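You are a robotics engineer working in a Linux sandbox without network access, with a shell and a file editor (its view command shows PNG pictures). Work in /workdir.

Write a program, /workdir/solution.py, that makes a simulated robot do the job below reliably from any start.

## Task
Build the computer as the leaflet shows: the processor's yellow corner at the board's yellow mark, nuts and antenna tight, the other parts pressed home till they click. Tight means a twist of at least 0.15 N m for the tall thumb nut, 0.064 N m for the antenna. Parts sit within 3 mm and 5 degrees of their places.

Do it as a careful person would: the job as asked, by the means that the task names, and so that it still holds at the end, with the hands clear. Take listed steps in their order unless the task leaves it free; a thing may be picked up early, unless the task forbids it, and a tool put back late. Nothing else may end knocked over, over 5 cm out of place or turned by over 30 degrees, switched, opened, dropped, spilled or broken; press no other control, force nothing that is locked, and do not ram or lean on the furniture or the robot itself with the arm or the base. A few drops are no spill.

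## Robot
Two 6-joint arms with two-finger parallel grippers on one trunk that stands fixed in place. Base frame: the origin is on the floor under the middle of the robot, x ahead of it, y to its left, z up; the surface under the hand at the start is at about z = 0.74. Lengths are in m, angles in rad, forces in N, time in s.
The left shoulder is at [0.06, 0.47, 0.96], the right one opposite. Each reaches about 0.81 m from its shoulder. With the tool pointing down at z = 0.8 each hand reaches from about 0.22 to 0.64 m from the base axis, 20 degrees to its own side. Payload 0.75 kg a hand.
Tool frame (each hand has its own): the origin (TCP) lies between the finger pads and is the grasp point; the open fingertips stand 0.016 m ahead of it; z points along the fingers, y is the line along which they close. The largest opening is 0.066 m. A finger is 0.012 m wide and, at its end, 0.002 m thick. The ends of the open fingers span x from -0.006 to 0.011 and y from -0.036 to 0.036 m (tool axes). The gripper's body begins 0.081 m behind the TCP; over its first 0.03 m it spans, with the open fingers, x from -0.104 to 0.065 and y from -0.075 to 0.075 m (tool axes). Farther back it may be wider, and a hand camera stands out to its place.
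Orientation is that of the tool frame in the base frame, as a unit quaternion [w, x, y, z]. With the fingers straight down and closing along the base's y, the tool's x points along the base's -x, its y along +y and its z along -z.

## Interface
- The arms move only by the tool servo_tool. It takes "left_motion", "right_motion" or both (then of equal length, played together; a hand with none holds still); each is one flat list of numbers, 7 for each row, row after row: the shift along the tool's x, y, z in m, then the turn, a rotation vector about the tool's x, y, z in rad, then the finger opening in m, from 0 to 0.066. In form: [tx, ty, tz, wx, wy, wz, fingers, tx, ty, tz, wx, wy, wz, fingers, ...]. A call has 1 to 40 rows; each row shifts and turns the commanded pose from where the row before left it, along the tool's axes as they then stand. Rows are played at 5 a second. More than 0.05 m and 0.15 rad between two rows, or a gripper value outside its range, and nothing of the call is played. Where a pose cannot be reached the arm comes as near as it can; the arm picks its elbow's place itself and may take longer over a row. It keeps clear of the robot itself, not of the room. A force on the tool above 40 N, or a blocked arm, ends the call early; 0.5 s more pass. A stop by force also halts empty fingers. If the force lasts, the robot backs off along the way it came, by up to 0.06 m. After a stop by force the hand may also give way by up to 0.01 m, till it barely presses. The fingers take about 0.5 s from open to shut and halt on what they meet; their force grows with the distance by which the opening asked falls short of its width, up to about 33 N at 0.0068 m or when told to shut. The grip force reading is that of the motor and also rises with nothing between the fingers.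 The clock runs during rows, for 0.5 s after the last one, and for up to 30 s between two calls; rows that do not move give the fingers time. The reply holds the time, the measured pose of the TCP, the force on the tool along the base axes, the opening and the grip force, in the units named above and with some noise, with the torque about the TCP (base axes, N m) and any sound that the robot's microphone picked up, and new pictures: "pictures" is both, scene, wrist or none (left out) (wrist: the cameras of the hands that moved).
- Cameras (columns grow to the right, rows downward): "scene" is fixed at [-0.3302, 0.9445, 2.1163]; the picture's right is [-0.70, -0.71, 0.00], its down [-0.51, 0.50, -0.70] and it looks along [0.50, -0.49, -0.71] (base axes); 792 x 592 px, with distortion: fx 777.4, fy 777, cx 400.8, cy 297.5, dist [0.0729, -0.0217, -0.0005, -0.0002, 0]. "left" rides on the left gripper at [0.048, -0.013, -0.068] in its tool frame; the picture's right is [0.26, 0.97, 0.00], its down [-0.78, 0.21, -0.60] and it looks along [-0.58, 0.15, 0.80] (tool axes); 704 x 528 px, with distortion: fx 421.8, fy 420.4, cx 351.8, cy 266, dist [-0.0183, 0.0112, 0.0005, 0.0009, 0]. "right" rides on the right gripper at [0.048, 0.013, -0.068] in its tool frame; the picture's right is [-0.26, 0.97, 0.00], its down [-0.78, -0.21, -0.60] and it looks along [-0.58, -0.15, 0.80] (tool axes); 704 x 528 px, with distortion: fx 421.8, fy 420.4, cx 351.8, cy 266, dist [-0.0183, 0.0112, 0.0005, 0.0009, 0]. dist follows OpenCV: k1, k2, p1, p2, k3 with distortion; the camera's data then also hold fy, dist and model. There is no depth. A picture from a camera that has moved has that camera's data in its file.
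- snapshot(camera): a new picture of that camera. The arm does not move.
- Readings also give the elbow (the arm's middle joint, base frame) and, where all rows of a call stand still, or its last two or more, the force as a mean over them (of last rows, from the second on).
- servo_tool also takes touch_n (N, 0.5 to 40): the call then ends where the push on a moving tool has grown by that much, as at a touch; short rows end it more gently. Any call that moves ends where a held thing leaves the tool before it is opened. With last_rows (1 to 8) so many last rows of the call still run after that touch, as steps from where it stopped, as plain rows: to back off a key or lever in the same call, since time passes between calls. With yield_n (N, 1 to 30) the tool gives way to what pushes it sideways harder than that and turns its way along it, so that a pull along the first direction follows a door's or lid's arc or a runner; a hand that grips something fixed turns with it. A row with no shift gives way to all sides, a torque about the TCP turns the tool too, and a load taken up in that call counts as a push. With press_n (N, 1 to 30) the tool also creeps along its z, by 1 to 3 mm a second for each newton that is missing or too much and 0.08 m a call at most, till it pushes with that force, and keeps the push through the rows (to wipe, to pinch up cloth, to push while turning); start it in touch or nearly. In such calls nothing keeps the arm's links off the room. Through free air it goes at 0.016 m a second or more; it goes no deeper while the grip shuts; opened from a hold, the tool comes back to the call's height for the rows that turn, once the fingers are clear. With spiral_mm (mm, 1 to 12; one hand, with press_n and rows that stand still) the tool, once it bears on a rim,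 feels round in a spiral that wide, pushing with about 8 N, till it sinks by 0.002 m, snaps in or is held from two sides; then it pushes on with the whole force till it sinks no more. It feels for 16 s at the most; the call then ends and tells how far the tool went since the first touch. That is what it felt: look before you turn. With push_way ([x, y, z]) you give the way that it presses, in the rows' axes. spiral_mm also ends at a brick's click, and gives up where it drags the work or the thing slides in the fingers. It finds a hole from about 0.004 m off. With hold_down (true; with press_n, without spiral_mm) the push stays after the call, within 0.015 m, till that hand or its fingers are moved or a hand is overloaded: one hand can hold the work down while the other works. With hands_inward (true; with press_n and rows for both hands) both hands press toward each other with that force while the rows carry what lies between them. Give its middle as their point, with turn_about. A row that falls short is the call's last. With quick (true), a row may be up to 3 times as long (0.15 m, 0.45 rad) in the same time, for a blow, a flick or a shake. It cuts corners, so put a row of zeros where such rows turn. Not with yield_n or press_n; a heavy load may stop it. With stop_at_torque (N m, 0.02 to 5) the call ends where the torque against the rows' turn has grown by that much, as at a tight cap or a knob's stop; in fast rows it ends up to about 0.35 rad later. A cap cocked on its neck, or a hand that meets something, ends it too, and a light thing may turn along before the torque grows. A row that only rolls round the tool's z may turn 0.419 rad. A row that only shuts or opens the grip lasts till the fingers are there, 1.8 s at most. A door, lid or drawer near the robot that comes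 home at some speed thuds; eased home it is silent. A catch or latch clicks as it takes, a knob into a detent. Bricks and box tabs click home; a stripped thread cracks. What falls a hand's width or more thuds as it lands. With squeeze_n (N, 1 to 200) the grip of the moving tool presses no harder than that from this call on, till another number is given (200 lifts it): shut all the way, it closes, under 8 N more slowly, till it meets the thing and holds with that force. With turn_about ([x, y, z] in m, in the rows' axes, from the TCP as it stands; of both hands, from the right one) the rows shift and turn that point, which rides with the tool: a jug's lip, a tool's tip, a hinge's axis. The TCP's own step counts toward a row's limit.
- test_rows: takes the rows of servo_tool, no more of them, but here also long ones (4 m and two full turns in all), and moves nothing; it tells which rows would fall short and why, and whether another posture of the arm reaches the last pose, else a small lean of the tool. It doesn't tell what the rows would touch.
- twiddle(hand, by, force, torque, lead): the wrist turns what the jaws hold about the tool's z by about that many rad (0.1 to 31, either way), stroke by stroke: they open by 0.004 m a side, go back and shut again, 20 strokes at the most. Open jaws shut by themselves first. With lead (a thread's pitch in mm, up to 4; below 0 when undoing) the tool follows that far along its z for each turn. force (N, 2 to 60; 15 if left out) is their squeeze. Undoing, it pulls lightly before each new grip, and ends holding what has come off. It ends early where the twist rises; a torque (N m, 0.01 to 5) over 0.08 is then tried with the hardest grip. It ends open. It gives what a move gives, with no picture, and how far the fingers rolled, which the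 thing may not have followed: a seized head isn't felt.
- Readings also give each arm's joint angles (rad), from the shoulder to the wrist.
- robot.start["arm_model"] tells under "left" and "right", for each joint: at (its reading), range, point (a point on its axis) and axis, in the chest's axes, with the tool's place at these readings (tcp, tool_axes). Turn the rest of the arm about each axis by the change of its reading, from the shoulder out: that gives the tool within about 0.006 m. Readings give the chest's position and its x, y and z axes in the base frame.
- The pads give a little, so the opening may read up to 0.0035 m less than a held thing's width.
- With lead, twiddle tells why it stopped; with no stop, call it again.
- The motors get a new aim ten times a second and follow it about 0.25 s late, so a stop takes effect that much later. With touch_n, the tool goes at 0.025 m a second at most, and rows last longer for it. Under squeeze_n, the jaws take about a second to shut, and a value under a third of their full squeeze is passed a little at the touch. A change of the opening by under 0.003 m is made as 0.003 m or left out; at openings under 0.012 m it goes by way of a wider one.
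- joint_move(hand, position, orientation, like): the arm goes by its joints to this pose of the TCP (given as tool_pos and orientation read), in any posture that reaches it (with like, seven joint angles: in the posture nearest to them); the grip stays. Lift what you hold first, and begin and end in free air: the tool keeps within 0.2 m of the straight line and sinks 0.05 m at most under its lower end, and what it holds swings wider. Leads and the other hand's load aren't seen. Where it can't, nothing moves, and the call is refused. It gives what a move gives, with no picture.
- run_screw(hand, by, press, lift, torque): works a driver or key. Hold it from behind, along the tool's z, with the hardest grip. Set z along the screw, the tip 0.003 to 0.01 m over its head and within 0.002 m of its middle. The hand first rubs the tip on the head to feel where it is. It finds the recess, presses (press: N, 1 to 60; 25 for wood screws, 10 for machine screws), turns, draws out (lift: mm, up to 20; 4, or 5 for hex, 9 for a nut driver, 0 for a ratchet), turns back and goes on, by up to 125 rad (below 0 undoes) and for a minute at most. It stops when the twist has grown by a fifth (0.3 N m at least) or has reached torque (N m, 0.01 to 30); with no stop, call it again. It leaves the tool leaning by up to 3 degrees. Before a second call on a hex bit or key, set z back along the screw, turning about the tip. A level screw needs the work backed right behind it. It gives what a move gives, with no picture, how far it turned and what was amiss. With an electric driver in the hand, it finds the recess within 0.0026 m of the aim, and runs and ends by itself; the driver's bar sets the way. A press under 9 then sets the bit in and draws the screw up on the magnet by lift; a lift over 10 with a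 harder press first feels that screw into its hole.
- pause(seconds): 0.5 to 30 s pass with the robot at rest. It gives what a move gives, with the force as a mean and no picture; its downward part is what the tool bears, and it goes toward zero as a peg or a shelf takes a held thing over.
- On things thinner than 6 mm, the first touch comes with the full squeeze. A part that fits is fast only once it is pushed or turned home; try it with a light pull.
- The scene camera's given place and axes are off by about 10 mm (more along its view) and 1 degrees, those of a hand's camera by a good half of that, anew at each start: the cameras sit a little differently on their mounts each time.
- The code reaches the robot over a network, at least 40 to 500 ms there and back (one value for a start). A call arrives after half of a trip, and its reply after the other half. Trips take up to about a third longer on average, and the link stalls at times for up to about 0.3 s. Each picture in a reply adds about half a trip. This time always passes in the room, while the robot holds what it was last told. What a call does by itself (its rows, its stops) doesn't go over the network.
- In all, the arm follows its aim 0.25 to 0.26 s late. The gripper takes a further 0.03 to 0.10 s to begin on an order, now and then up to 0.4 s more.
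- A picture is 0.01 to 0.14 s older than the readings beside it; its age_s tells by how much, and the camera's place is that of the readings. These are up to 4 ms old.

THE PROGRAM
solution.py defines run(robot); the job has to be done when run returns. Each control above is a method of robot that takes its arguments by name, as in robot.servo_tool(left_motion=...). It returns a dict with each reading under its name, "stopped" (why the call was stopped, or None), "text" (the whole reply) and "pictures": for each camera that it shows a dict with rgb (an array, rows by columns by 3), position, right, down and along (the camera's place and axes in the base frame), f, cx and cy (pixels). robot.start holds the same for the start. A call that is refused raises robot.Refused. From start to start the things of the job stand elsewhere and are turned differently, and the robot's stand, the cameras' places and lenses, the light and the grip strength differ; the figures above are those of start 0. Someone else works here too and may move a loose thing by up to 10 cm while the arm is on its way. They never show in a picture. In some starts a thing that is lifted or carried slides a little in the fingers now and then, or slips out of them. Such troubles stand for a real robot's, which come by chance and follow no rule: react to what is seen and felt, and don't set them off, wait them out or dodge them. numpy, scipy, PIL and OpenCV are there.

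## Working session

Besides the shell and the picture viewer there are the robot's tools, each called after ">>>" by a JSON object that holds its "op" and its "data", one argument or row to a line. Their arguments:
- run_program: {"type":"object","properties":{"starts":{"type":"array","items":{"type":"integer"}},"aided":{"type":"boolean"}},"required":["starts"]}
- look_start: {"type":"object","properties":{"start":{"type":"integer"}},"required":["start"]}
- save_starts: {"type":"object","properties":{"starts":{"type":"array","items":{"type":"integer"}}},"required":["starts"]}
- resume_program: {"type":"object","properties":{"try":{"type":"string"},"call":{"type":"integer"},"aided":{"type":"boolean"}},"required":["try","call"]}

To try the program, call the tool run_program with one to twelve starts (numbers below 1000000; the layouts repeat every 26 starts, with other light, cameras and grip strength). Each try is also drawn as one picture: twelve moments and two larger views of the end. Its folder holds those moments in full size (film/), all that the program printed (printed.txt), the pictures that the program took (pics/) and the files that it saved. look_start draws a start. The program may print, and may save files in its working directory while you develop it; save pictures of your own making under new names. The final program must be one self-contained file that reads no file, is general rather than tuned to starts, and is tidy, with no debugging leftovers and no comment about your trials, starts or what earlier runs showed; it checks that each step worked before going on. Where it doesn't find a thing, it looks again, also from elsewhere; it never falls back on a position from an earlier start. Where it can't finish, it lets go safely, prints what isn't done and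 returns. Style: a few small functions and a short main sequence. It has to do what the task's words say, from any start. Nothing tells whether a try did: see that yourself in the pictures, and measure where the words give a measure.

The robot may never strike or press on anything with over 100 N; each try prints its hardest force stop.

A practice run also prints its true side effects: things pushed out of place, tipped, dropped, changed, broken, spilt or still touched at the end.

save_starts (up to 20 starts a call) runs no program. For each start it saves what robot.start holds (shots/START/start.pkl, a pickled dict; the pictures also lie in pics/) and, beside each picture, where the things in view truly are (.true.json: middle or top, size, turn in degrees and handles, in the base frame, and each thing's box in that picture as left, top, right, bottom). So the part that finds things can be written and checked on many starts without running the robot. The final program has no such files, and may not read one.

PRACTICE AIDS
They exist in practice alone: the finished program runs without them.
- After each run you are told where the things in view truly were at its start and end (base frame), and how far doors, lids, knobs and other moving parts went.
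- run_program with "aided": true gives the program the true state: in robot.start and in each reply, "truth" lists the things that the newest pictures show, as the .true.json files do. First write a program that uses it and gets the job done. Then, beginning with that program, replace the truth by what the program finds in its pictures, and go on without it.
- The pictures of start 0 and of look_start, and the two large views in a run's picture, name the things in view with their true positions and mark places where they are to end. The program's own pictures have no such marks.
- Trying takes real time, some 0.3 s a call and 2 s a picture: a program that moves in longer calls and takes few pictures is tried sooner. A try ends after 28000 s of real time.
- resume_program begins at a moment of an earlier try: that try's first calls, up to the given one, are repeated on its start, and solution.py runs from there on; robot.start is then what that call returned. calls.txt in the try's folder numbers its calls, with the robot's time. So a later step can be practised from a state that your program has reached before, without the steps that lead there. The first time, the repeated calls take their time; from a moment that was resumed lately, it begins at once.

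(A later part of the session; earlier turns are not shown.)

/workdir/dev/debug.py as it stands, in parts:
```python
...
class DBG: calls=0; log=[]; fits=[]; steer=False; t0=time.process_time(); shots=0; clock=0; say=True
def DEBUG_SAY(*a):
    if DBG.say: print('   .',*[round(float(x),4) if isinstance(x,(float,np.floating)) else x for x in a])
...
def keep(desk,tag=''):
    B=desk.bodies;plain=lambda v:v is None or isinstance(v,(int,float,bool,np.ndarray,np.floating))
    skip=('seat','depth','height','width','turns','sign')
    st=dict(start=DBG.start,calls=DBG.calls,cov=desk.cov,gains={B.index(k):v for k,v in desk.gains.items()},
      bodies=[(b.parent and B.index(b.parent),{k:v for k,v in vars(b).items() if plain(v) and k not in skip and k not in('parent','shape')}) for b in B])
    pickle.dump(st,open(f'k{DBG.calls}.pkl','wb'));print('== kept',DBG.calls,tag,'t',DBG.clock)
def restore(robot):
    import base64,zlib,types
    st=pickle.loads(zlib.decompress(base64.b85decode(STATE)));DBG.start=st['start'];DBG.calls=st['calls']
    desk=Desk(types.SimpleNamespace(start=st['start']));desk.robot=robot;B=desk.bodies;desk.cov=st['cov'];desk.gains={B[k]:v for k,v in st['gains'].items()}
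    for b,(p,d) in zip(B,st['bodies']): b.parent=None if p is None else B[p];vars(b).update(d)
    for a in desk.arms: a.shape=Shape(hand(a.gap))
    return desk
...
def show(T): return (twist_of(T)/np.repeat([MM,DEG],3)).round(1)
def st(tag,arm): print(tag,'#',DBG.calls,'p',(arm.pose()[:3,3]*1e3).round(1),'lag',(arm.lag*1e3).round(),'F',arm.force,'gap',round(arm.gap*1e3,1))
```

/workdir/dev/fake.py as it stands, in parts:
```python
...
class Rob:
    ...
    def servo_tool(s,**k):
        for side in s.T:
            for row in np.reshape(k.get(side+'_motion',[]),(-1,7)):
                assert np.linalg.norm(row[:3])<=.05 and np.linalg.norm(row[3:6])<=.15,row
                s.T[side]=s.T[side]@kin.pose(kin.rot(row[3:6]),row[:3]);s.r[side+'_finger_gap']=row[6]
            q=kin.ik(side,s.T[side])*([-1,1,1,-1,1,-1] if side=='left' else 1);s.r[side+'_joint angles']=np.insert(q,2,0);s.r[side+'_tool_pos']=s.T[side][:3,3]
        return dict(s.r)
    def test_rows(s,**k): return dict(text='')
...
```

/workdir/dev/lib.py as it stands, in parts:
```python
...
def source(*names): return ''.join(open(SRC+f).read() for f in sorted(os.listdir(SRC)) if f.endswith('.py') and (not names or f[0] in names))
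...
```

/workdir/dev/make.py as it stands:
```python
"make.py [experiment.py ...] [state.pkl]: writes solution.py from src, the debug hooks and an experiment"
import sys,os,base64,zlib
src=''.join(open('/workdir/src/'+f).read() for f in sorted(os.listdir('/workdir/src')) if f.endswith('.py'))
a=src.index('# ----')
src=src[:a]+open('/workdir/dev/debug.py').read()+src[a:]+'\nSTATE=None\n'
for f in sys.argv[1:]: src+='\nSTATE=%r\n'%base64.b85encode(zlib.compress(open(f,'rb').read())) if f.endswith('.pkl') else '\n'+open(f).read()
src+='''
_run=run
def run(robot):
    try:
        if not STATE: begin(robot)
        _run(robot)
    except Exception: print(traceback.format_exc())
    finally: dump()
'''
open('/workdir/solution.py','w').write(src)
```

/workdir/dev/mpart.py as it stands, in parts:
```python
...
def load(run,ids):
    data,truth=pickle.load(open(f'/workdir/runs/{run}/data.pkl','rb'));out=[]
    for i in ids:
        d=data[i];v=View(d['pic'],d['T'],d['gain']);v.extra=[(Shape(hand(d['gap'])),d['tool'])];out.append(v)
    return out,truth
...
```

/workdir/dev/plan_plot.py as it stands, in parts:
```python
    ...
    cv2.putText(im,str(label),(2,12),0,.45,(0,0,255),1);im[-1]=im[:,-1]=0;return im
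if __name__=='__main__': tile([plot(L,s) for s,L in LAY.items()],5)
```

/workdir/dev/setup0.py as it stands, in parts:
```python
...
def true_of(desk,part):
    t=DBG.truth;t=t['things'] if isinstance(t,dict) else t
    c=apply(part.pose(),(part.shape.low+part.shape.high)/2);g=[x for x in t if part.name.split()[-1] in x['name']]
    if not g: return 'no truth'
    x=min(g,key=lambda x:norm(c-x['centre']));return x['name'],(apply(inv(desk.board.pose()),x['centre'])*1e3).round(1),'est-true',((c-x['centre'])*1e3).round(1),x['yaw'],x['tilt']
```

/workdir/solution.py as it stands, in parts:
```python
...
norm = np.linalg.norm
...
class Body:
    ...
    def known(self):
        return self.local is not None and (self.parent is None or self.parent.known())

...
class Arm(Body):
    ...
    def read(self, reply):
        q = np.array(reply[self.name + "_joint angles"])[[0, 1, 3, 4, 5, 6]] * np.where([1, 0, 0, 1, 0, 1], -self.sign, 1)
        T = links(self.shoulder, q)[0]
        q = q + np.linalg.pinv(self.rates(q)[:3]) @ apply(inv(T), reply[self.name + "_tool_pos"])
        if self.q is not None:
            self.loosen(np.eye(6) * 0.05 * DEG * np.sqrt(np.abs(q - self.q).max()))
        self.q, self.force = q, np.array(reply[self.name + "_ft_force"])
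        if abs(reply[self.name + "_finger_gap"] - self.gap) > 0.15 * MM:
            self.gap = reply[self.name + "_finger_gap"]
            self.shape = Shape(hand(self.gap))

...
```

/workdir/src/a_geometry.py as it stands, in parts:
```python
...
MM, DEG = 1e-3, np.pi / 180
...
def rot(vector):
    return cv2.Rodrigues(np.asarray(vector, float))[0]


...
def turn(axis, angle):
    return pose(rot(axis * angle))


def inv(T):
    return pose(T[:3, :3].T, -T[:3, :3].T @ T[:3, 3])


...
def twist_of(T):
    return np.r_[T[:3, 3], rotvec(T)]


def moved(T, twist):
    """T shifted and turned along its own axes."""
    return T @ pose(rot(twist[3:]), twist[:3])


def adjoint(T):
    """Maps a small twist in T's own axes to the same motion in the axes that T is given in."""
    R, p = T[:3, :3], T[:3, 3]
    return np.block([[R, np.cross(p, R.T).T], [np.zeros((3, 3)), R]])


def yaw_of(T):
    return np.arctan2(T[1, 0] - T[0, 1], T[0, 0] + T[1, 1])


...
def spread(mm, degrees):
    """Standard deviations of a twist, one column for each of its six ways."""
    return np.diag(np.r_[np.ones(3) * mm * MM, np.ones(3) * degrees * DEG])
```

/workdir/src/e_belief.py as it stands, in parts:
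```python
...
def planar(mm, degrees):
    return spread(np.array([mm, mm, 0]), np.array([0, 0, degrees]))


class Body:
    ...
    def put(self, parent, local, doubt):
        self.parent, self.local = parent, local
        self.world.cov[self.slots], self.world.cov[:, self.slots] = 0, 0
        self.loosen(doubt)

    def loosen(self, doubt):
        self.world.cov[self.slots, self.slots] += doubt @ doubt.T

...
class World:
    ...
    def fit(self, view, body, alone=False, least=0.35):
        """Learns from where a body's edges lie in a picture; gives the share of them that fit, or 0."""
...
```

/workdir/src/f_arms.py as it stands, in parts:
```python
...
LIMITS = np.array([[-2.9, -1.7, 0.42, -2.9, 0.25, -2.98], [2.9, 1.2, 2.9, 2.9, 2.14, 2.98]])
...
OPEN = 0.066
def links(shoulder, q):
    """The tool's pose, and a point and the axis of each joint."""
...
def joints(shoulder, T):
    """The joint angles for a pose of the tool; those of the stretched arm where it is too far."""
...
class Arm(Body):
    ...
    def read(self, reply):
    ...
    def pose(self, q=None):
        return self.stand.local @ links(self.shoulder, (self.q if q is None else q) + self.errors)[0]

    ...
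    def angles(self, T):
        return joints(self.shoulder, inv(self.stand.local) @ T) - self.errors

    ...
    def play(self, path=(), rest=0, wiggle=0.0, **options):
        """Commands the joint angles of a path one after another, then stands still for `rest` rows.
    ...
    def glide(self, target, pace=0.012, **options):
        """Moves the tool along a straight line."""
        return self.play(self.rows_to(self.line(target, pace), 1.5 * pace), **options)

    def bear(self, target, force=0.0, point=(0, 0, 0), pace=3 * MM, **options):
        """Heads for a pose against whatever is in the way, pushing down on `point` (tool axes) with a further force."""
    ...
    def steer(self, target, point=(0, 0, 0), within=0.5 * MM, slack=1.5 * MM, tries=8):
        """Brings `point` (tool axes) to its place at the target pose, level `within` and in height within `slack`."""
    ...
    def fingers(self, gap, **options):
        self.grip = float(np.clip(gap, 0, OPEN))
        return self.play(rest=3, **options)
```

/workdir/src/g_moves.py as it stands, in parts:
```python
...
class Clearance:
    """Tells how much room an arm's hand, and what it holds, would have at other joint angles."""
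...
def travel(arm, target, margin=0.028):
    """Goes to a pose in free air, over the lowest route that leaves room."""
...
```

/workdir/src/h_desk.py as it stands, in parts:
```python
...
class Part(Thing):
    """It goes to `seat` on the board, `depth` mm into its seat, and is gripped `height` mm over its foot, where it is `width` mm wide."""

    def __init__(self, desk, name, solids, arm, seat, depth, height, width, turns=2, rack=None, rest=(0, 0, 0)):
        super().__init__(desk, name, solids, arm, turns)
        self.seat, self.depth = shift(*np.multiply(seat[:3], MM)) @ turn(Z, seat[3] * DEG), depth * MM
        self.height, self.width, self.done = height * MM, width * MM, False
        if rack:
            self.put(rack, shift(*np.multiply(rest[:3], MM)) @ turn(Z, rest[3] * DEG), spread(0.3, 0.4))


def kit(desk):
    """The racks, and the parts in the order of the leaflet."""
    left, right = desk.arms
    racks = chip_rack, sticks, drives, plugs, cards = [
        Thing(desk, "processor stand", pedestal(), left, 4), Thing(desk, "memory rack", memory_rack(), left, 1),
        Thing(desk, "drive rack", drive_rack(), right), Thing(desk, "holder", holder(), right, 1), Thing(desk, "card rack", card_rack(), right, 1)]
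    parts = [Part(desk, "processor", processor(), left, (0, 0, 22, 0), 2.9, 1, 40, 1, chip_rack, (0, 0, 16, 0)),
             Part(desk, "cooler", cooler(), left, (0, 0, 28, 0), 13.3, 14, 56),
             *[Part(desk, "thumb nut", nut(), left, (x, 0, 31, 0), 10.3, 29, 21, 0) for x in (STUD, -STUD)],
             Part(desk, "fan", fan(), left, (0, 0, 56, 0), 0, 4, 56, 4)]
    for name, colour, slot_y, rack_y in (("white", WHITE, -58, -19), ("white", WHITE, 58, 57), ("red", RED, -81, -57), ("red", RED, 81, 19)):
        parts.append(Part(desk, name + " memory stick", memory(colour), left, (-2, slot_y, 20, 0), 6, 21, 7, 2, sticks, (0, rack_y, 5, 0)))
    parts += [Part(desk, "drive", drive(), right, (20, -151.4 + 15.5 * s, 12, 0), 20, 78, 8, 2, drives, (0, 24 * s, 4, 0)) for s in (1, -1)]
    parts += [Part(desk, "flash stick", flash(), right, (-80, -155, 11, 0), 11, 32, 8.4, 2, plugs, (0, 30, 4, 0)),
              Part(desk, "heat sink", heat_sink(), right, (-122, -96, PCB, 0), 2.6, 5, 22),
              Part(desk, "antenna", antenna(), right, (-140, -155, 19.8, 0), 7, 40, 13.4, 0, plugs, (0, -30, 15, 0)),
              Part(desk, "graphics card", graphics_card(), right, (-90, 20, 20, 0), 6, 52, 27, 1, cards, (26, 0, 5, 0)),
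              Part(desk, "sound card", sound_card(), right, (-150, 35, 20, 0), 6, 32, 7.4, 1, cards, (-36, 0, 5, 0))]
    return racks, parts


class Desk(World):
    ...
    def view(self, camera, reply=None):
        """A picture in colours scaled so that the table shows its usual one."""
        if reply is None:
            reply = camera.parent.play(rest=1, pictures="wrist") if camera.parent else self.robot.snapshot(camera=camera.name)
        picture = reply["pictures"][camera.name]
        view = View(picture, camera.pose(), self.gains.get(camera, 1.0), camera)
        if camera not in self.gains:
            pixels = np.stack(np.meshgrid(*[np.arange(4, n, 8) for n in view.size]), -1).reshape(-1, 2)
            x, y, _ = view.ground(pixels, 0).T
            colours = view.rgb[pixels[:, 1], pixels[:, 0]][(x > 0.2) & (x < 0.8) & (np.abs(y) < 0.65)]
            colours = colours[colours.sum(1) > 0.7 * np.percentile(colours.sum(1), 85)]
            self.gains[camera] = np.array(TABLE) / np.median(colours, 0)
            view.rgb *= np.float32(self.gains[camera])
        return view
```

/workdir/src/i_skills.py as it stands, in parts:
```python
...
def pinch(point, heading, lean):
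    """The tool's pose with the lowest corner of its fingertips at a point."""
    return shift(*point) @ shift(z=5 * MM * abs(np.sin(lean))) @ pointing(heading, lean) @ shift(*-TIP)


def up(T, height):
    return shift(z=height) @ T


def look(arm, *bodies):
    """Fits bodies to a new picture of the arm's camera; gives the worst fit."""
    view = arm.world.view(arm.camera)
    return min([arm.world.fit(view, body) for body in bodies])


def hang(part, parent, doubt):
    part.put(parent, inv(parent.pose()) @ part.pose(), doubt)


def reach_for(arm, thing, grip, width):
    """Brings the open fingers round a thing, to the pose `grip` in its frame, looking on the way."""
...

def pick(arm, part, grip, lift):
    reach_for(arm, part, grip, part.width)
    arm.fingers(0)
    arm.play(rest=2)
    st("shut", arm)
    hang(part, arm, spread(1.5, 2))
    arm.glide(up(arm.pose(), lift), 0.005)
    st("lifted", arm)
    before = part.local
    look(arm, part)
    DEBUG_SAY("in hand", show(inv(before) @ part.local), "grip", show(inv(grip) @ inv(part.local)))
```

```bash
cd /workdir && python3 - <<'E'
s=open('src/h_desk.py').read()
s=s.replace('''and is gripped `height` mm over its foot, where it is `width` mm wide."""''','''and is gripped `height` mm over its foot."""''')
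s=s.replace("seat, depth, height, width, turns=2","seat, depth, height, turns=2")
s=s.replace("self.height, self.width, self.done = height * MM, width * MM, False","self.height, self.width, self.done = height * MM, min((self.shape.high - self.shape.low)[:2]), False")
for a,b in (("2.9, 1, 40, 1","2.9, 1, 1"),("13.3, 14, 56","13.3, 14"),("10.3, 29, 21, 0","10.3, 29, 0"),("0, 4, 56, 4","0, 4, 4"),("6, 21, 7, 2","6, 21, 2"),("20, 78, 8, 2","20, 78, 2"),("11, 32, 8.4, 2","11, 32, 2"),("2.6, 5, 22","2.6, 5"),("7, 40, 13.4, 0","7, 40, 0"),("6, 52, 27, 1","6, 52, 1"),("6, 32, 7.4, 1","6, 32, 1")):
    assert a in s,a; s=s.replace(a,b)
open('src/h_desk.py','w').write(s)
s=open('src/i_skills.py').read()
a=s.index('def pick(')
s=s[:a]+'''def grips(part):
    """The poses of the tool, in the part's frame, that hold it across its narrow way, with their lean."""
    middle = (part.shape.low + part.shape.high) / 2
    for heading in np.arange(0, 360, 90 if part.turns else 30) * DEG:
        if np.ptp(part.shape.corners @ rot(Z * heading)[:, 1]) < part.width + MM:
            for lean in np.arange(-35, 61, 5) * DEG if part.turns else [0]:
                yield pinch((*middle[:2], part.height), heading, lean), lean


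def seats(part):
    count = part.turns or 12
    return [part.seat @ turn(Z, 2 * np.pi * k / count) for k in range(count)]


def strain(arm, T, lift):
    """Grows as the arm nears the ends of its joints at a pose or over it; infinite beyond them."""
    q = np.array([arm.angles(T), arm.angles(up(T, lift))])
    spare = np.minimum(q - LIMITS[0], LIMITS[1] - q).min(0)
    return np.sum(np.maximum(0, 1 - spare / 0.6) ** 2) + 0.05 * abs(q[0, 5]) if spare.min() > 0 else np.inf


def plan(part):
    """The best grip and seat with which the arm has reach and room at both ends, or None."""
    arm, board, options = part.arm, part.world.board, []
    for grip, lean in grips(part):
        for seat in seats(part):
            ends = part.pose() @ grip, board.pose() @ seat @ grip
            options.append((strain(arm, ends[0], 0.06) + strain(arm, ends[1], 0.05) + lean ** 2, ends, grip, seat))
    room = Clearance(arm, [part], min(OPEN, part.width + 0.012))
    for cost, ends, grip, seat in sorted(options, key=lambda option: option[0]):
        if cost < np.inf and min(room(arm.angles(T)) for T in ends) > -2 * MM:
            DEBUG_SAY("plan", part.name, cost, show(grip @ turn(Y, np.pi)), yaw_of(seat) / DEG, *[arm.angles(T).round(2) for T in ends], *[room(arm.angles(T)) for T in ends])
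            return grip, seat


def pick(arm, part, grip, lift):
    reach_for(arm, part, grip, part.width)
    arm.fingers(0)
    arm.play(rest=2)
    st("shut", arm)
    held = moved(grip, twist_of(inv(part.pose() @ grip) @ arm.pose()) * (1, 0, 1, 0, 1, 0))
    part.put(arm, inv(held), adjoint(held) @ spread(np.array([1.5, 0.5, 1.5]), np.array([1, 2, 1])))
    arm.glide(up(arm.pose(), lift), 0.005)
    st("lifted", arm)
    before = part.local
    look(arm, part)
    DEBUG_SAY("in hand", show(inv(before) @ part.local), "grip", show(inv(grip) @ inv(part.local)))


def over(arm, part, seat, height):
    """The tool's pose with the part that far over its seat."""
    return up(arm.world.board.pose() @ seat, height) @ inv(part.local)


def offset(part, seat):
    return inv(part.world.board.pose() @ seat) @ part.pose()


def line_up(arm, part, seat):
    board = arm.world.board
    travel(arm, over(arm, part, seat, part.depth + 0.03))
    part.loosen(spread(0.5, 1))
    board.loosen(planar(0.5, 0.3))
    look(arm, part, board)
    arm.glide(over(arm, part, seat, part.depth + 0.006), 0.006)
    for _ in range(2):
        look(arm, part, board)
        DEBUG_SAY("offset", show(offset(part, seat)))
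        arm.steer(over(arm, part, seat, part.depth + 0.002), part.local[:3, 3], 0.35 * MM, 1 * MM)
    DEBUG_SAY("lined up", show(offset(part, seat)))


def let_go(arm, part):
    arm.bear(arm.pose())
    hang(part, arm.world.board, spread(0.7, 1))
    arm.fingers(min(OPEN, part.width + 0.012))
    arm.glide(up(arm.pose(), 0.04))
'''
open('src/i_skills.py','w').write(s)
s=open('src/h_desk.py').read()
s=s.replace('self.robot.snapshot(camera=camera.name)','DEBUG_SNAP(self.robot.snapshot(camera=camera.name))')
open('src/h_desk.py','w').write(s)
s=open('dev/debug.py').read()
s+="def DEBUG_SNAP(r): DBG.calls+=1;return r\n"
s=s.replace("DBG.calls=st['calls']","DBG.calls=st['calls']+(st['calls']==62)")
open('dev/debug.py','w').write(s)
E
cat > dev/x6.py <<'E'
def seen(arm,part,seat,tag):
    part.loosen(spread(.3,.5));desk=arm.world;desk.board.loosen(planar(.3,.2));a=show(offset(part,seat));look(arm,part,desk.board);print('>>',tag,a,show(offset(part,seat)),'F',arm.force,true_of(desk,part)[1:])
def run(robot):
    desk=restore(robot);L,R=desk.arms;B=desk.board
    for part in desk.parts[:2]:
        arm=part.arm;grip,seat=plan(part);pick(arm,part,grip,.03);print(true_of(desk,part));keep(desk,'picked')
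        line_up(arm,part,seat);foot=part.local[:3,3];keep(desk,'lined')
        arm.bear(over(arm,part,seat,max(-.001,part.depth-.006)),0,foot);seen(arm,part,seat,'peck')
        for f in (3,10) if part is desk.parts[1] else ():
            arm.bear(over(arm,part,seat,0),f,foot);seen(arm,part,seat,f)
        let_go(arm,part);look(arm,B);part.loosen(spread(1,2));desk.fit(desk.view(arm.camera),part);print('>> left at',show(offset(part,seat)),true_of(desk,part));keep(desk,'placed')
E
python3 dev/make.py dev/setup0.py dev/x6.py runs/015_start6/k62.pkl && sed -i "s/return dict(s.r)$/return dict(s.r,truth=s.start['truth'])/" dev/fake.py && python3 dev/fake.py 6 | tail -8
```

```text
  File "solution.py", line 961, in call
    reply = getattr(self.robot, name)(**arguments)
  File "/workdir/dev/fake.py", line 14, in servo_tool
    q=kin.ik(side,s.T[side])*([-1,1,1,-1,1,-1] if side=='left' else 1);s.r[side+'_joint angles']=np.insert(q,2,0);s.r[side+'_tool_pos']=s.T[side][:3,3]
      ~~~~~~~~~~~~~~~~~~~~~~^^~~~~~~~~~~~~~~~~~~~~~~~~~~~~~~~~~~~~~~~~
TypeError: can't multiply sequence by non-int of type 'NoneType'

calls 63 pictures 0 clock 0 cpu 0
```

```bash
cd /workdir && cat > dev/fake.py <<'E'
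"a crude stand-in robot for checks of syntax and planning: perfect kinematics, start pictures, every fit succeeds"
import sys,pickle,os,json,numpy as np
n=sys.argv[1] if len(sys.argv)>1 else 0
os.makedirs('/tmp/w',exist_ok=True);os.chdir('/tmp/w')
g={'__name__':'sol'};exec(compile(open('/workdir/solution.py').read(),'solution.py','exec'),g)
class Rob:
    Refused=RuntimeError
    def __init__(s):
        s.start=pickle.load(open(f'/workdir/shots/{n}/start.pkl','rb'));s.start['truth']=json.load(open(f'/workdir/shots/{n}/pics/000_scene.true.json'))['things'];s.r=dict(s.start,text='');s.T={}
    def sync(s):
        for a in s.desk.arms:
            if a.name not in s.T: s.T[a.name]=[g['links'](a.shoulder,a.q+a.lag)[0],a.q];s.r[a.name+'_finger_gap']=a.gap
    def servo_tool(s,**k):
        s.sync()
        for a in s.desk.arms:
            T,q=s.T[a.name]
            for row in np.reshape(k.get(a.name+'_motion',[]),(-1,7)):
                assert np.linalg.norm(row[:3])<=.05 and np.linalg.norm(row[3:6])<=.15,row
                T=g['moved'](T,row[:6]);c=g['joints'](a.shoulder,T);q=np.clip(q,c-g['LAG'][1],c-g['LAG'][0])
                if c[2]<.3: print('FAKE: stretched',a.name,c.round(2))
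                near=min(s.desk.parts,key=lambda p:np.linalg.norm(p.pose()[:3,3]-T[:3,3]) if p.known() else 9)
                s.r[a.name+'_finger_gap']=row[6] or near.width
            s.T[a.name]=[T,q];s.r[a.name+'_joint angles']=np.insert(q*np.where([1,0,0,1,0,1],-a.sign,1),2,0);s.r[a.name+'_tool_pos']=g['links'](a.shoulder,q)[0][:3,3]
        return dict(s.r,text='sound: click' if k.get('rest') else '')
    def __getattr__(s,n): return lambda **k: s.servo_tool()
rob=Rob();real=g['World'].fit;init=g['Desk'].__init__
def patched(s,r): init(s,r);rob.desk=s
g['Desk'].__init__=patched
g['World'].fit=lambda s,v,b,*a,**k: real(s,v,b,*a,**k) if v.camera.name=='scene' else 1.0
g['run'](rob)
E
python3 dev/fake.py 6 | cut -c1-220 | tail -32
```

```text
shut # 71 p [640.9 213.3 776.7] lag [-1.  5.  2.  1. -0.  0.] F [ 0.1  0.6 -1. ] gap 40.0
lifted # 72 p [641.1 213.5 806.7] lag [ -1. -26.  -2.  -1.   0.   0.] F [ 0.1  0.6 -1. ] gap 40.0
   . in hand [0. 0. 0. 0. 0. 0.] grip [-0.1  0.  -0.3  0.  -0.1  0. ]
('processor', array([268.1, 157.3,  19.2]), 'est-true', array([ 0.1,  0.3, 29.9]), -108.0, 0)
== kept 73 picked t 0.0
   . left travel [0.381 0.041 0.816] spare 0.0069 2
   . offset [ 0.  -0.   8.9 -0.   0.   0. ]
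   . offset [-0.   0.   4.9 -0.   0.  -0. ]
   . lined up [-0.   0.   4.9 -0.   0.  -0. ]
== kept 79 lined t 0.0
>> peck [-0.  0. -1. -0.  0.  0.] [-0.  0. -1. -0.  0.  0.] F [ 0.1  0.6 -1. ] (array([268.1, 157.3,  19.2]), 'est-true', array([-259.6, -170.9,    4.8]), -108.0, 0)
>> left at [-0.  0. -1. -0.  0. -0.] ('processor', array([268.1, 157.3,  19.2]), 'est-true', array([-259.6, -170.9,    4.8]), -108.0, 0)
== kept 86 placed t 0.0
   . plan cooler 0.3334 [ -1.1   0.   33.2   0.  -15.    0. ] 0.0 [-0.26  0.81  1.32  0.04  0.79 -0.19] [-0.99  0.75  1.32  0.25  0.99 -1.19] 0.0138 0.016
   . left travel [0.604 0.324 0.816] spare 0.0086 2
   . at grip [-0.   0.  -0.3  0.  -0.1 -0. ]
shut # 94 p [603.8 324.1 773.4] lag [ 1.  5.  2.  1. -0.  0.] F [ 0.1  0.6 -1. ] gap 56.0
lifted # 95 p [603.9 324.4 803.4] lag [  1. -26.  -2.  -1.   0.   0.] F [ 0.1  0.6 -1. ] gap 56.0
   . in hand [0. 0. 0. 0. 0. 0.] grip [-0.   0.  -0.3  0.  -0.1  0. ]
('cooler', array([233.9, 271.2,  14.2]), 'est-true', array([ 0.1,  0.3, 29.8]), -96.0, 0)
== kept 96 picked t 0.0
   . left travel [0.384 0.041 0.845] spare 0.009 2
   . offset [ 0.  -0.  19.3  0.   0.  -0. ]
   . offset [-0.3 -0.1 15.4 -0.5 -0.2 -0.1]
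   . lined up [-0.3 -0.1 15.4 -0.5 -0.2 -0.1]
== kept 102 lined t 0.0
>> peck [ 0.  -0.   7.3  0.  -0.   0. ] [ 0.  -0.   7.3  0.  -0.   0. ] F [ 0.1  0.6 -1. ] (array([233.9, 271.2,  14.2]), 'est-true', array([-219.6, -282.9,   35.1]), -96.0, 0)
>> 3 [-1.7  1.8 -4.6  0.4  0.4  0.1] [-1.7  1.8 -4.6  0.4  0.4  0.1] F [ 0.1  0.6 -1. ] (array([233.9, 271.2,  14.2]), 'est-true', array([-221.3, -281.3,   23.2]), -96.0, 0)
>> 10 [-4.1  1.4 -5.5  0.2  1.   0.4] [-4.1  1.4 -5.5  0.2  1.   0.4] F [ 0.1  0.6 -1. ] (array([233.9, 271.2,  14.2]), 'est-true', array([-223.5, -281.8,   22.3]), -96.0, 0)
>> left at [-4.1  1.4 -5.5  0.2  1.   0.4] ('cooler', array([233.9, 271.2,  14.2]), 'est-true', array([-223.5, -281.8,   22.3]), -96.0, 0)
== kept 113 placed t 0.0
calls 113 pictures 150 clock 0.0 cpu 1
```

>>> {"op": "resume_program", "data": {
  "try": "015_start6",
  "call": 63,
  "aided": true
}}

```text
start 6: the program ran to its end; ended at 231 s after 83 calls; force stops 0; side effects: none; picture: runs/016_start6/film.png
truly, at the start (base frame, m): processor middle [0.645, 0.212, 0.759], turned -108.0 degrees; cooler middle [0.605, 0.324, 0.754], turned -96.0 degrees; tall thumb nut middle [0.641, 0.413, 0.76], turned -113.0 degrees; tall thumb nut middle [0.49, 0.41, 0.76], turned -116.0 degrees; cooler fan middle [0.594, 0.478, 0.748], turned -100.0 degrees; red memory stick middle [0.422, 0.313, 0.763], turned -85.0 degrees; white memory stick middle [0.419, 0.351, 0.763], turned -85.0 degrees; white memory stick middle [0.426, 0.276, 0.763], turned -85.0 degrees; red memory stick middle [0.429, 0.238, 0.763], turned -85.0 degrees; graphics card middle [0.67, -0.311, 0.782], turned -94.0 degrees; sound card middle [0.621, -0.308, 0.773], turned -94.0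 degrees; teal drive middle [0.515, -0.223, 0.794], turned -72.0 degrees; teal drive middle [0.53, -0.269, 0.794], turned -72.0 degrees; purple heat sink middle [0.476, -0.349, 0.748], turned -92.0 degrees; yellow flash stick middle [0.38, -0.195, 0.77], turned -58.0 degrees; antenna middle [0.412, -0.246, 0.801], turned -58.0 degrees
truly, at the end (base frame, m): cooler middle [0.381, 0.043, 0.785], turned -87.0 degrees; tall thumb nut middle [0.641, 0.413, 0.76], turned -113.0 degrees; tall thumb nut middle [0.49, 0.41, 0.76], turned -116.0 degrees; cooler fan middle [0.594, 0.478, 0.748], turned -100.0 degrees; red memory stick middle [0.422, 0.313, 0.763], turned -85.0 degrees; white memory stick middle [0.419, 0.351, 0.763], turned -85.0 degrees; white memory stick middle [0.426, 0.276, 0.763], turned -85.0 degrees; red memory stick middle [0.429, 0.238, 0.763], turned -85.0 degrees; graphics card middle [0.67, -0.311, 0.782], turned -94.0 degrees; sound card middle [0.621, -0.308, 0.773], turned -94.0 degrees; teal drive middle [0.515, -0.223, 0.794], turned -72.0 degrees; teal drive middle [0.53, -0.269, 0.794], turned -72.0 degrees; purple heat sink middle [0.476, -0.349, 0.748], turned -92.0 degrees; yellow flash stick middle [0.38, -0.195, 0.77], turned -58.0 degrees; antenna middle [0.412, -0.246, 0.801], turned -58.0 degrees; computer test frame middle [0.34, 0.007, 0.762], turned -87.0 degrees
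3.9 -0.8 -0.9  0.   0.1  0.1]
   . fit 106 left cooler 0.55 824 u 0.5 [ 0.1 -0.   0.  -0.  -0.  -0. ]
   . at grip [-0.  -0.1  0.3  0.1 -0.3  0.2]
shut # 117 p [607.7 322.9 772.3] lag [ 1.  5. -2. -1.  0.  0.] F [ 7.1 -1.9  5.7] gap 55.5
lifted # 118 p [605.4 323.8 793.4] lag [  1. -26.  -2.  -1.   0.   0.] F [ 5.9 -1.2 -8.4] gap 55.5
   . fit 119 left cooler 0.74 900 u 0.4 [-0.1  0.1 -0.4  0.3 -0.1  0. ]
   . in hand [-0.1  0.1 -0.4  0.3 -0.1  0. ] grip [ 0.   0.1  0.   0.3 -0.2 -0.1]
('cooler', array([232.5, 272. ,  36.5]), 'est-true', array([ 3.4, -1.3, -1.6]), -95.0, 1)
== kept 119 picked t 194.3
   . left travel [0.384 0.042 0.844] spare 0.009 2
   . fit 121 left cooler 0.82 900 u 0.3 [-0.1  0.  -0.  -0.   0.2  0.1]
   . fit 121 left board 0.92 900 u 1.0 [ 0.3  0.2  0.4 -0.  -0.  -0.1]
   . fit 123 left cooler 0.8 900 u 0.4 [-0.  0. -0.  0. -0. -0.]
   . fit 123 left board 0.85 900 u 2.5 [-0.2 -0.4  0.2 -0.  -0.   0.1]
   . offset [-0.5 -1.6 19.7  0.1 -0.3  0. ]
   . fit 132 left cooler 0.79 900 u 0.4 [ 0.  0. -0.  0. -0. -0.]
   . fit 132 left board 0.87 900 u 0.9 [-0.1 -0.1  0.   0.  -0.   0. ]
   . offset [ 0.4  0.2 15.1  0.1  0.   0.4]
   . lined up [-0.1  0.2 15.1  0.2  0.2  0.3]
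== kept 135 lined t 215.6
   . fit 137 left cooler 0.79 900 u 0.4 [ 0.1  0.  -0.   0.1 -0.1 -0. ]
   . fit 137 left board 0.88 900 u 1.4 [ 0.  -0.3 -0.2  0.   0.   0. ]
>> peck [ 1.1 -1.1 10.1  0.  -0.1  0.2] [ 1.1 -0.8 10.   0.1 -0.2  0.1] F [0.4 0.8 2.5] (array([-0.7, -0.2, 53.2]), 'est-true', array([ 1.8, -0.6, -1.2]), -87.0, 0)
   . fit 139 left cooler 0.76 862 u 3.5 [ 0.5  0.1  0.2  0.2 -1.6  0.2]
   . fit 139 left board 0.82 900 u 0.7 [ 0.1  0.2  0.   0.  -0.   0. ]
>> 3 [-0.4 -0.4  2.2 -0.1 -0.3 -0.2] [ 0.  -0.6  2.4  0.  -1.9  0. ] F [ 0.8 -2.7 13.5] (array([-2.8, -0.3, 45.2]), 'est-true', array([ 2.4, -0.2, -0.8]), -87.0, 2)
   . fit 141 left cooler 0.78 884 u 4.3 [ 0.7  0.1  0.4  0.4 -1.9  0.1]
   . fit 141 left board 0.81 900 u 0.5 [-0.   0.  -0.  -0.   0.   0.1]
>> 10 [-0.6 -0.7  2.1 -0.6 -0.2 -0.1] [ 0.  -0.6  2.4 -0.3 -2.  -0. ] F [-1.8  1.3 21.9] (array([-2.8, -0.3, 45.2]), 'est-true', array([ 2.3, -0.1, -0.8]), -87.0, 3)
   . fit 145 left board 0.56 900 u 1.2 [-0.1 -0.2  0.  -0.   0.  -0.1]
   . fit 146 left cooler 0.78 848 u 1.9 [-0.4  2.3  0.1  0.5 -0.8  0.1]
>> left at [-0.5  1.6  2.4  0.4 -2.5 -0. ] ('cooler', array([-3.6,  1.8, 45.2]), 'est-true', array([ 2.5, -0.1, -0.8]), -87.0, 2)
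== kept 146 placed t 230.9
calls 146 pictures 20 clock 230.9 cpu 5
```

```bash
cd /workdir && head -34 runs/016_start6/printed.txt | cut -c1-200; cat > dev/ims.py <<'E'
"ims.py run n1 n2 ... : tiles the last fit overlay of each call"
import sys,glob,cv2,numpy as np
d=glob.glob(f'/workdir/runs/{int(sys.argv[1]):03d}*')[0];ims=[]
for a in sys.argv[2:]:
    n,*w=a.split(':');f=sorted(glob.glob(f'{d}/f{int(n):04d}_*{w[0] if w else ""}*.jpg'));ims.append(cv2.imread(f[-1]))
c=min(len(ims),2 if len(ims)==4 else 3);H=max(i.shape[0] for i in ims);W=max(i.shape[1] for i in ims);S=np.zeros((H*((len(ims)+c-1)//c),W*c,3),np.uint8)
for k,i in enumerate(ims): S[k//c*H:k//c*H+i.shape[0],k%c*W:k%c*W+i.shape[1]]=i
cv2.imwrite('/workdir/dev/s.png',S if c<3 else cv2.resize(S,None,fx=.85,fy=.85,interpolation=cv2.INTER_AREA))
E
ls runs/016_start6/*.jpg | tr '\n' ' ' | sed 's#runs/016_start6/##g'
```

```text
   . plan processor 0.7367 [ -4.2   0.   20.6   0.  -25.    0. ] 0.0 [-0.42  0.96  1.04  0.05  0.73 -0.14] [-1.06  0.76  1.42  0.51  0.86 -1.45] 0.0132 0.001
   . left travel [0.641 0.213 0.809] spare 0.0083 1
   . fit 65 left processor stand 0.6 506 u 1.6 [ 3.9  0.6 -1.5  0.   0.2 -0.1]
   . fit 67 left processor stand 0.55 586 u 0.9 [0.  0.1 0.1 0.  0.  0. ]
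   . at grip [-0.5 -0.1 -0.2 -0.  -0.1  0.5]
shut # 72 p [646.1 212.1 776.6] lag [ 1.  5. -2.  1. -0.  0.] F [ 0.2 -0.6  4. ] gap 38.8
lifted # 73 p [643.6 214.2 797.1] lag [  1. -26.  -2.  -1.   0.   0.] F [ 2.  -1.  -6.5] gap 38.8
   . fit 74 left processor 0.62 407 u 0.8 [-0.3 -0.3  0.6 -0.1 -0.8 -0.2]
   . in hand [-0.3 -0.3  0.6 -0.1 -0.8 -0.2] grip [-1.3  0.2  0.9 -0.1  0.4 -0.2]
('processor', array([267.6, 159. ,  40.2]), 'est-true', array([ 2. , -0.9,  0.4]), -108.0, 0)
== kept 74 picked t 135.1
   . left travel [0.382 0.041 0.815] spare 0.0069 2
   . fit 76 left processor 0.59 378 u 0.5 [ 0.2  0.  -0.2  0.1 -0.   0.2]
   . fit 76 left board 0.93 900 u 1.8 [ 0.7 -0.4  0.9 -0.2  0.  -0.1]
   . fit 78 left processor 0.6 399 u 0.8 [ 0.1  0.  -0.  -0.1 -0.2 -0.1]
   . fit 78 left board 0.87 900 u 1.9 [-0.   0.2  0.2 -0.   0.   0. ]
   . offset [ 0.5 -0.6  9.6 -0.3  0.   0.1]
   . fit 87 left processor 0.57 403 u 0.8 [ 0.   0.1  0.   0.  -0.1 -0. ]
   . fit 87 left board 0.82 900 u 1.2 [ 0.  -0.1 -0.1 -0.   0.  -0. ]
   . offset [ 1.2 -0.1  5.4  0.3 -0.2  0.5]
   . lined up [0.8 1.  4.9 0.6 0.  0. ]
== kept 95 lined t 162.2
   . fit 97 left processor 0.53 402 u 0.6 [ 0.   0.   0.1 -0.1 -0.2 -0.2]
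   . fit 97 left board 0.79 900 u 1.1 [-0.1  0.1 -0.1 -0.   0.   0.1]
>> peck [ 1.5 -1.7  4.4 -0.6 -0.2  0.6] [ 1.6 -1.6  4.4 -0.6 -0.5  0.3] F [-0.6 -0.5  2.7] (array([ 1. , -0.5, 30.1]), 'est-true', array([ 0.6, -1.1, -0.7]), -86.0, 0)
   . fit 101 left board 0.76 900 u 1.8 [-0.3  0.1  0.1 -0.   0.   0. ]
   . fit 102 left processor 0.64 372 u 2.0 [-0.2  0.9 -1.   0.2 -3.7 -1.1]
>> left at [ 1.3 -0.7  3.3 -0.5 -4.2 -0.8] ('processor', array([ 0.1,  0.5, 28.2]), 'est-true', array([ 1. , -1.1,  0.2]), -88.0, 5)
== kept 102 placed t 171.6
   . plan cooler 0.3342 [ -1.1   0.   33.2   0.  -15.    0. ] 0.0 [-0.26  0.81  1.31  0.03  0.79 -0.19] [-0.99  0.75  1.32  0.25  0.98 -1.18] 0.0137 0.0148
   . left travel [0.604 0.324 0.816] spare 0.0086 2
   . fit 104 left cooler 0.54 634 u 1.5 [ 3.9 -0.8 -0.9  0.   0.1  0.1]
   . fit 106 left cooler 0.55 824 u 0.5 [ 0.1 -0.   0.  -0.  -0.  -0. ]
   . at grip [-0.  -0.1  0.3  0.1 -0.3  0.2]
f0065_001_processor_stand.jpg f0067_002_processor_stand.jpg f0074_003_processor.jpg f0076_004_processor.jpg f0076_005_board.jpg f0078_006_processor.jpg f0078_007_board.jpg f0087_008_processor.jpg f0087_009_board.jpg f0097_010_processor.jpg f0097_011_board.jpg f0101_012_board.jpg f0102_013_processor.jpg f0104_014_cooler.jpg f0106_015_cooler.jpg f0119_016_cooler.jpg f0121_017_cooler.jpg f0121_018_board.jpg f0123_019_cooler.jpg f0123_020_board.jpg f0132_021_cooler.jpg f0132_022_board.jpg f0137_023_cooler.jpg f0137_024_board.jpg f0139_025_cooler.jpg f0139_026_board.jpg f0141_027_cooler.jpg f0141_028_board.jpg f0145_029_board.jpg f0146_030_cooler.jpg 
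```

```bash
cd /workdir && python3 dev/ims.py 16 65 97:proc 102 121:cool 141:cool 146
```

```text
(no output)
```

View /workdir/dev/s.png

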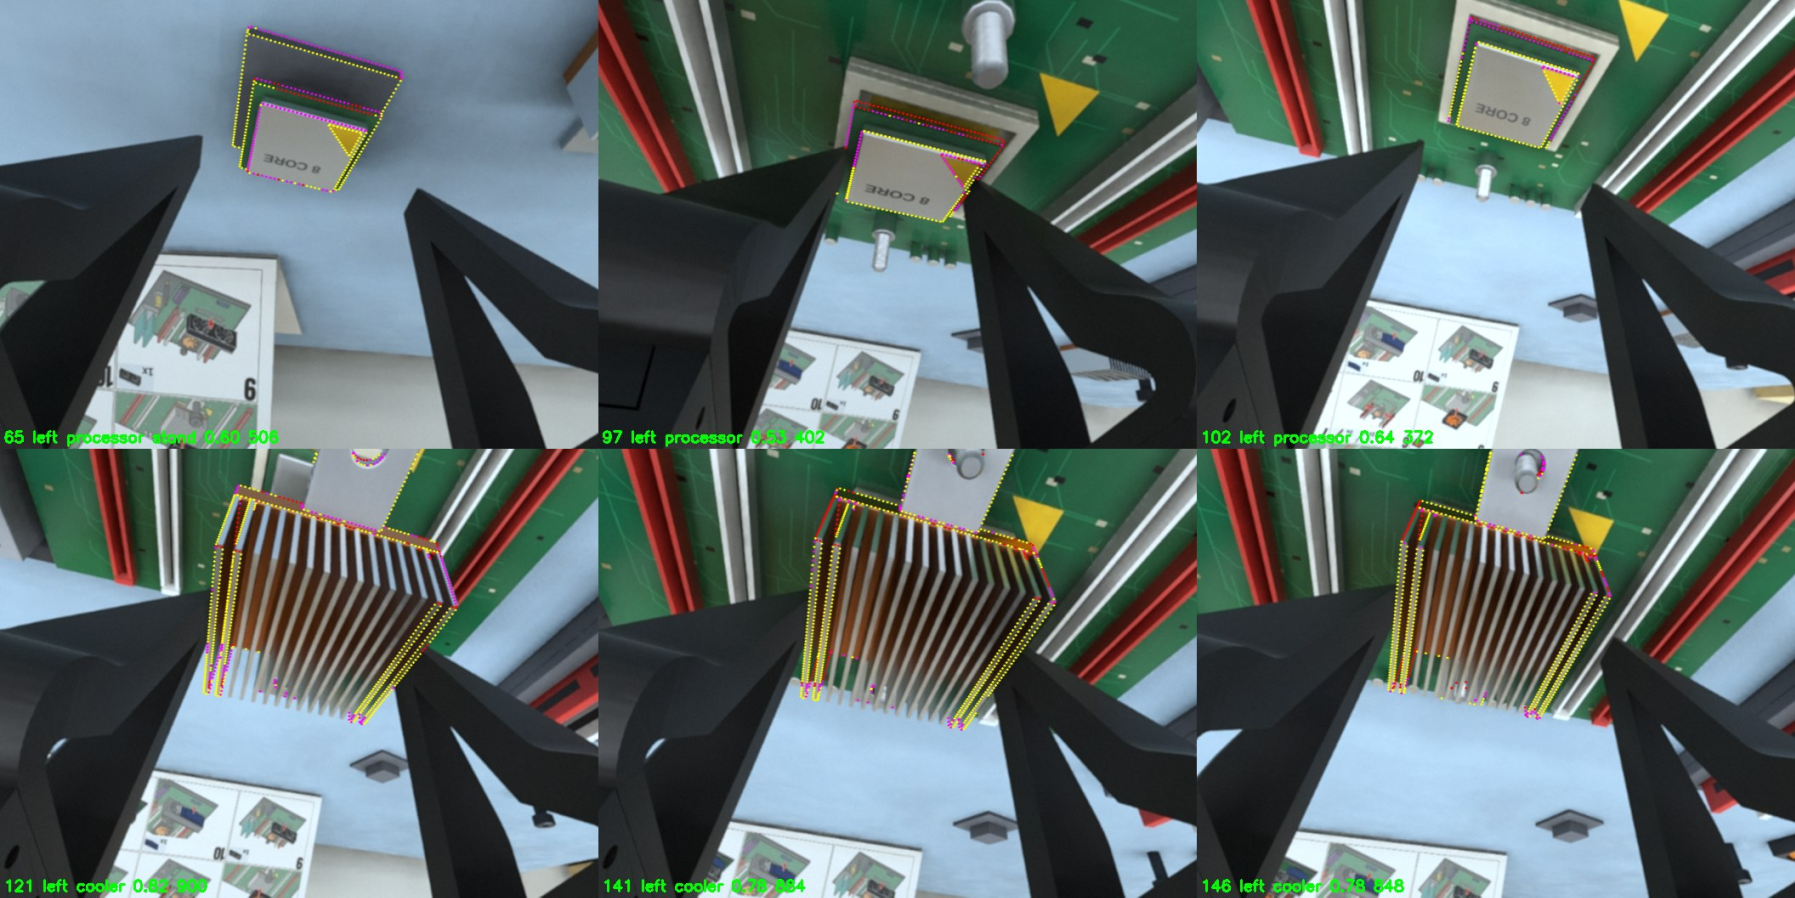

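```bash
cd /workdir && cat > dev/steps.py <<'E'
"steps.py run first last: commanded and measured joint steps"
import sys,glob,pickle
exec(open('/workdir/dev/lib.py').read());exec(source('f'))
L=pickle.load(open(glob.glob(f'/workdir/runs/{int(sys.argv[1]):03d}*')[0]+'/log.pkl','rb'))['log'];k=int(sys.argv[4]) if len(sys.argv)>4 else 0
side=('left','right')[k];sh=np.array([.06,.47*(1-2*k),.96])
for a,b in zip(L,L[1:]):
    if int(sys.argv[2])<=b['n']<=int(sys.argv[3]):
        C=links(sh,a['q'][k])[0];rows=np.reshape(b['args'].get(side+'_motion',[]),(-1,7));C0=C
        for r in rows: C=moved(C,r[:6])
        f=lambda v:' '.join(f'{x:5.1f}' for x in v*1e3)
        print(b['n'],len(rows),'cmd',f(joints(sh,C)-a['q'][k]),'| got',f(b['q'][k]-a['q'][k]),'| xyz cmd',f((C-C0)[:3,3]),'got',f((links(sh,b['q'][k])[0]-C0)[:3,3]))
E
python3 dev/steps.py 16 77 97; python3 dev/steps.py 16 122 138
```

```text
77 6 cmd   7.7  53.7   4.3 -13.6 -51.9  -6.9 | got   8.3  52.6   0.4 -19.0 -49.6  -4.0 | xyz cmd  -1.3   0.5 -29.9 got  -1.1  -0.4 -28.6
78 1 cmd   0.0   0.0  -0.0   0.0   0.0   0.0 | got   0.3   0.1   0.9  -0.1  -1.4   0.0 | xyz cmd   0.0   0.0   0.0 got   0.0   0.1  -0.3
79 3 cmd  -2.7   9.1   1.1   8.2  -4.9  -4.8 | got  -0.7  12.2   0.9   9.7  -1.5   0.0 | xyz cmd  -0.8   0.1  -4.6 got  -0.1   1.9  -6.1
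80 3 cmd  -1.3   0.0  -9.0  -7.0   5.6  -3.2 | got  -0.1   0.4  -0.9  -4.4  -0.5   4.0 | xyz cmd  -0.2  -2.3   2.0 got  -0.5  -0.5  -0.2
81 3 cmd  -1.3  -0.0  -5.8  -0.8   6.1  -7.0 | got  -2.3   0.4  -5.6  -5.0   6.5 -11.0 | xyz cmd   0.1  -1.0   1.5 got  -1.0  -1.3   1.0
82 3 cmd   0.9  -0.0  -1.0   6.1   0.5   4.1 | got  -0.6  -0.2   0.4   6.8  -1.7   5.0 | xyz cmd   1.4   0.3   0.6 got   0.7  -0.2   0.4
83 3 cmd   1.6   0.0  -0.7  -3.8   1.2  -0.7 | got   1.4   0.1  -0.3  -4.1  -0.3   0.0 | xyz cmd   0.2   0.4  -0.0 got   0.1   0.2  -0.2
84 3 cmd   0.1  -0.0  -0.6   3.0   1.5  -0.7 | got   0.4   1.0  -0.8   5.2   3.1  -7.0 | xyz cmd   0.5   0.2   0.3 got   0.8   0.8  -0.0
85 3 cmd  -0.4  -0.0  -1.4  -4.9   1.1   4.6 | got  -0.0   0.1  -0.6  -8.2   1.3  16.0 | xyz cmd  -0.6  -0.5   0.1 got  -1.1  -0.2  -0.4
86 3 cmd  -0.3  -0.0  -1.2   4.7   0.5  -6.5 | got   1.0   0.3  -3.7   5.3   1.5 -14.0 | xyz cmd   0.7  -0.2   0.6 got   1.7  -0.3   1.2
87 1 cmd   0.0  -0.0   0.0   0.0   0.0   0.0 | got  -0.6   0.2   0.0   1.8  -0.1  -2.0 | xyz cmd   0.0   0.0   0.0 got   0.0  -0.1   0.0
88 3 cmd  -0.4   0.0   0.9  -7.6  -0.2   8.3 | got  -0.5  -0.6   0.3  -9.2   0.4  13.0 | xyz cmd  -1.4  -0.1  -0.7 got  -1.5  -0.4  -0.3
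89 3 cmd   0.2   0.0   3.4   4.6  -2.3  -3.4 | got  -0.5   0.7  -0.5   6.9  -0.6 -13.0 | xyz cmd   0.2   0.8  -0.6 got   0.8  -0.1   0.2
90 3 cmd   0.4  -0.0   0.7  -4.4   0.1   5.9 | got   0.2   0.4   2.5  -7.0  -3.8  13.0 | xyz cmd  -0.6   0.2  -0.5 got  -1.2  -0.1  -1.3
91 3 cmd   0.3   0.0  -5.3   5.4   5.9  -4.3 | got  -1.1   0.3  -1.6   9.2  11.3  -6.0 | xyz cmd   1.6  -0.2   1.8 got   0.6   1.7   0.8
92 3 cmd   1.5   0.0  -1.2  -7.8  -6.6   1.7 | got   1.2   0.1  -0.5  -8.6  -9.2   2.0 | xyz cmd   0.0  -1.4  -0.1 got  -0.2  -1.8  -0.4
93 3 cmd   0.9 -35.1  10.3   5.7  -7.6  -2.1 | got   0.4  -0.5   4.4   4.7  -9.4  -5.0 | xyz cmd   2.6  -3.0  16.0 got   0.5  -0.3  -0.6
94 3 cmd  -0.2   0.0  -7.3  -3.8  13.1   4.6 | got   1.2  -0.4  -2.5  -5.3  12.4   9.0 | xyz cmd   0.1   0.1   1.7 got  -0.3   1.8   0.5
95 3 cmd  -0.9  -0.0  -0.7   4.5  -0.9  -3.2 | got   0.3  -0.7  -0.1   5.1  -0.1   0.0 | xyz cmd   0.4  -0.6   0.5 got   0.9   0.1   0.7
96 10 cmd  -0.6  38.4  12.4   6.3 -24.5 -15.3 | got   0.2  -0.4   4.4   5.2 -19.2 -23.0 | xyz cmd  -4.1   5.3 -23.0 got   0.9  -2.2  -0.6
97 1 cmd   0.0   0.0  -0.0  -0.0  -0.0  -0.0 | got  -0.2   0.3   0.2   0.4   0.2   0.0 | xyz cmd   0.0   0.0   0.0 got  -0.1   0.1  -0.2
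122 5 cmd  -4.6  45.6  19.9  -4.2 -64.9 -20.0 | got  -9.3  47.8  12.8   2.3 -59.8 -29.0 | xyz cmd  -3.5  -3.3 -29.1 got  -3.9  -5.1 -28.1
123 1 cmd  -0.0  -0.0   0.0   0.0   0.0  -0.0 | got  -0.5   0.5   0.8  -0.2  -1.2   0.0 | xyz cmd   0.0   0.0   0.0 got  -0.3  -0.1  -0.5
124 3 cmd   6.4  -0.0  15.4  -4.3 -20.7   3.7 | got   2.6   4.1   8.8  -5.1 -18.2  14.0 | xyz cmd   1.1   2.3  -4.3 got  -0.0   0.1  -4.6
125 3 cmd   2.1   0.0  -4.3   0.1   7.8  -9.1 | got  -0.0   0.0   0.0  -0.0   0.0  -4.0 | xyz cmd   1.0   0.9   1.1 got  -0.0   0.0  -0.0
126 3 cmd   2.1  -0.0  -1.3   0.1   6.8  -5.1 | got   4.2   0.2   0.4   0.0   7.2 -12.0 | xyz cmd   0.6   1.6   0.3 got   1.1   2.8  -0.3
127 3 cmd  -3.5  -0.0  -1.9   0.0  -0.1   6.9 | got  -0.9   0.5  -0.8  -3.6   1.2   9.0 | xyz cmd  -1.1  -1.7   0.6 got  -0.9  -0.5  -0.2
128 3 cmd  -0.9  -0.0  -1.5   4.3  -0.1  -1.3 | got  -0.7   0.3  -1.0   3.7   3.4  -6.0 | xyz cmd   0.5  -0.4   0.6 got   0.1   0.4   0.2
129 3 cmd  -0.6  -0.0  -1.8  -0.3  -3.5   4.2 | got  -0.1   0.4  -0.5   2.0  -4.5   0.0 | xyz cmd   0.3  -1.3   0.6 got   0.7  -0.8   0.1
130 3 cmd  -0.3   0.0  -1.4  -3.4   2.8   3.0 | got   0.1   1.1  -1.4  -4.0  -1.0  13.0 | xyz cmd  -0.6  -0.2   0.2 got  -0.3  -0.7  -0.3
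131 3 cmd  -0.5  -0.0  -1.9   3.0   4.3  -5.8 | got  -0.1  -0.2  -2.1   2.0   5.0 -14.0 | xyz cmd   0.2   0.3   0.6 got   0.2   0.4   0.7
132 1 cmd   0.0  -0.0   0.0   0.0   0.0   0.0 | got   0.1   0.1   0.1   0.0   0.1   0.0 | xyz cmd   0.0   0.0   0.0 got  -0.0   0.1  -0.1
133 3 cmd  -0.5  -0.0  -0.6  -0.8   0.7   4.1 | got  -0.4   0.2  -1.4   1.9   3.0   7.0 | xyz cmd  -0.3  -0.2   0.1 got   0.1   0.2   0.3
134 3 cmd  -0.2  -0.0   0.1  -3.4  -1.0  -0.8 | got   0.2   0.2  -0.1  -5.9  -0.1   3.0 | xyz cmd  -0.5  -0.5  -0.1 got  -0.8  -0.4  -0.3
135 3 cmd  -0.3   0.0  -0.1   3.9  -0.6  -2.8 | got  -0.2   0.1   0.0   1.9  -0.0  -7.0 | xyz cmd   0.5   0.0   0.2 got   0.2   0.1   0.0
136 5 cmd  -0.1  10.2  13.3   4.9 -25.2  -3.9 | got  -0.0  10.3  -0.3   5.0 -14.7  -5.0 | xyz cmd  -0.4   0.8  -8.6 got   1.2  -1.1  -5.0
137 1 cmd   0.0  -0.0   0.0   0.0   0.0   0.0 | got   0.0   0.2   0.4  -0.0  -0.8   0.0 | xyz cmd   0.0   0.0   0.0 got  -0.0   0.0  -0.2
138 8 cmd   0.7  20.7  13.6  -6.0 -23.5  -2.6 | got  -1.6   6.9  16.4   4.2 -26.7  -5.0 | xyz cmd  -2.9   2.1 -14.7 got  -1.4   0.5  -7.8
```

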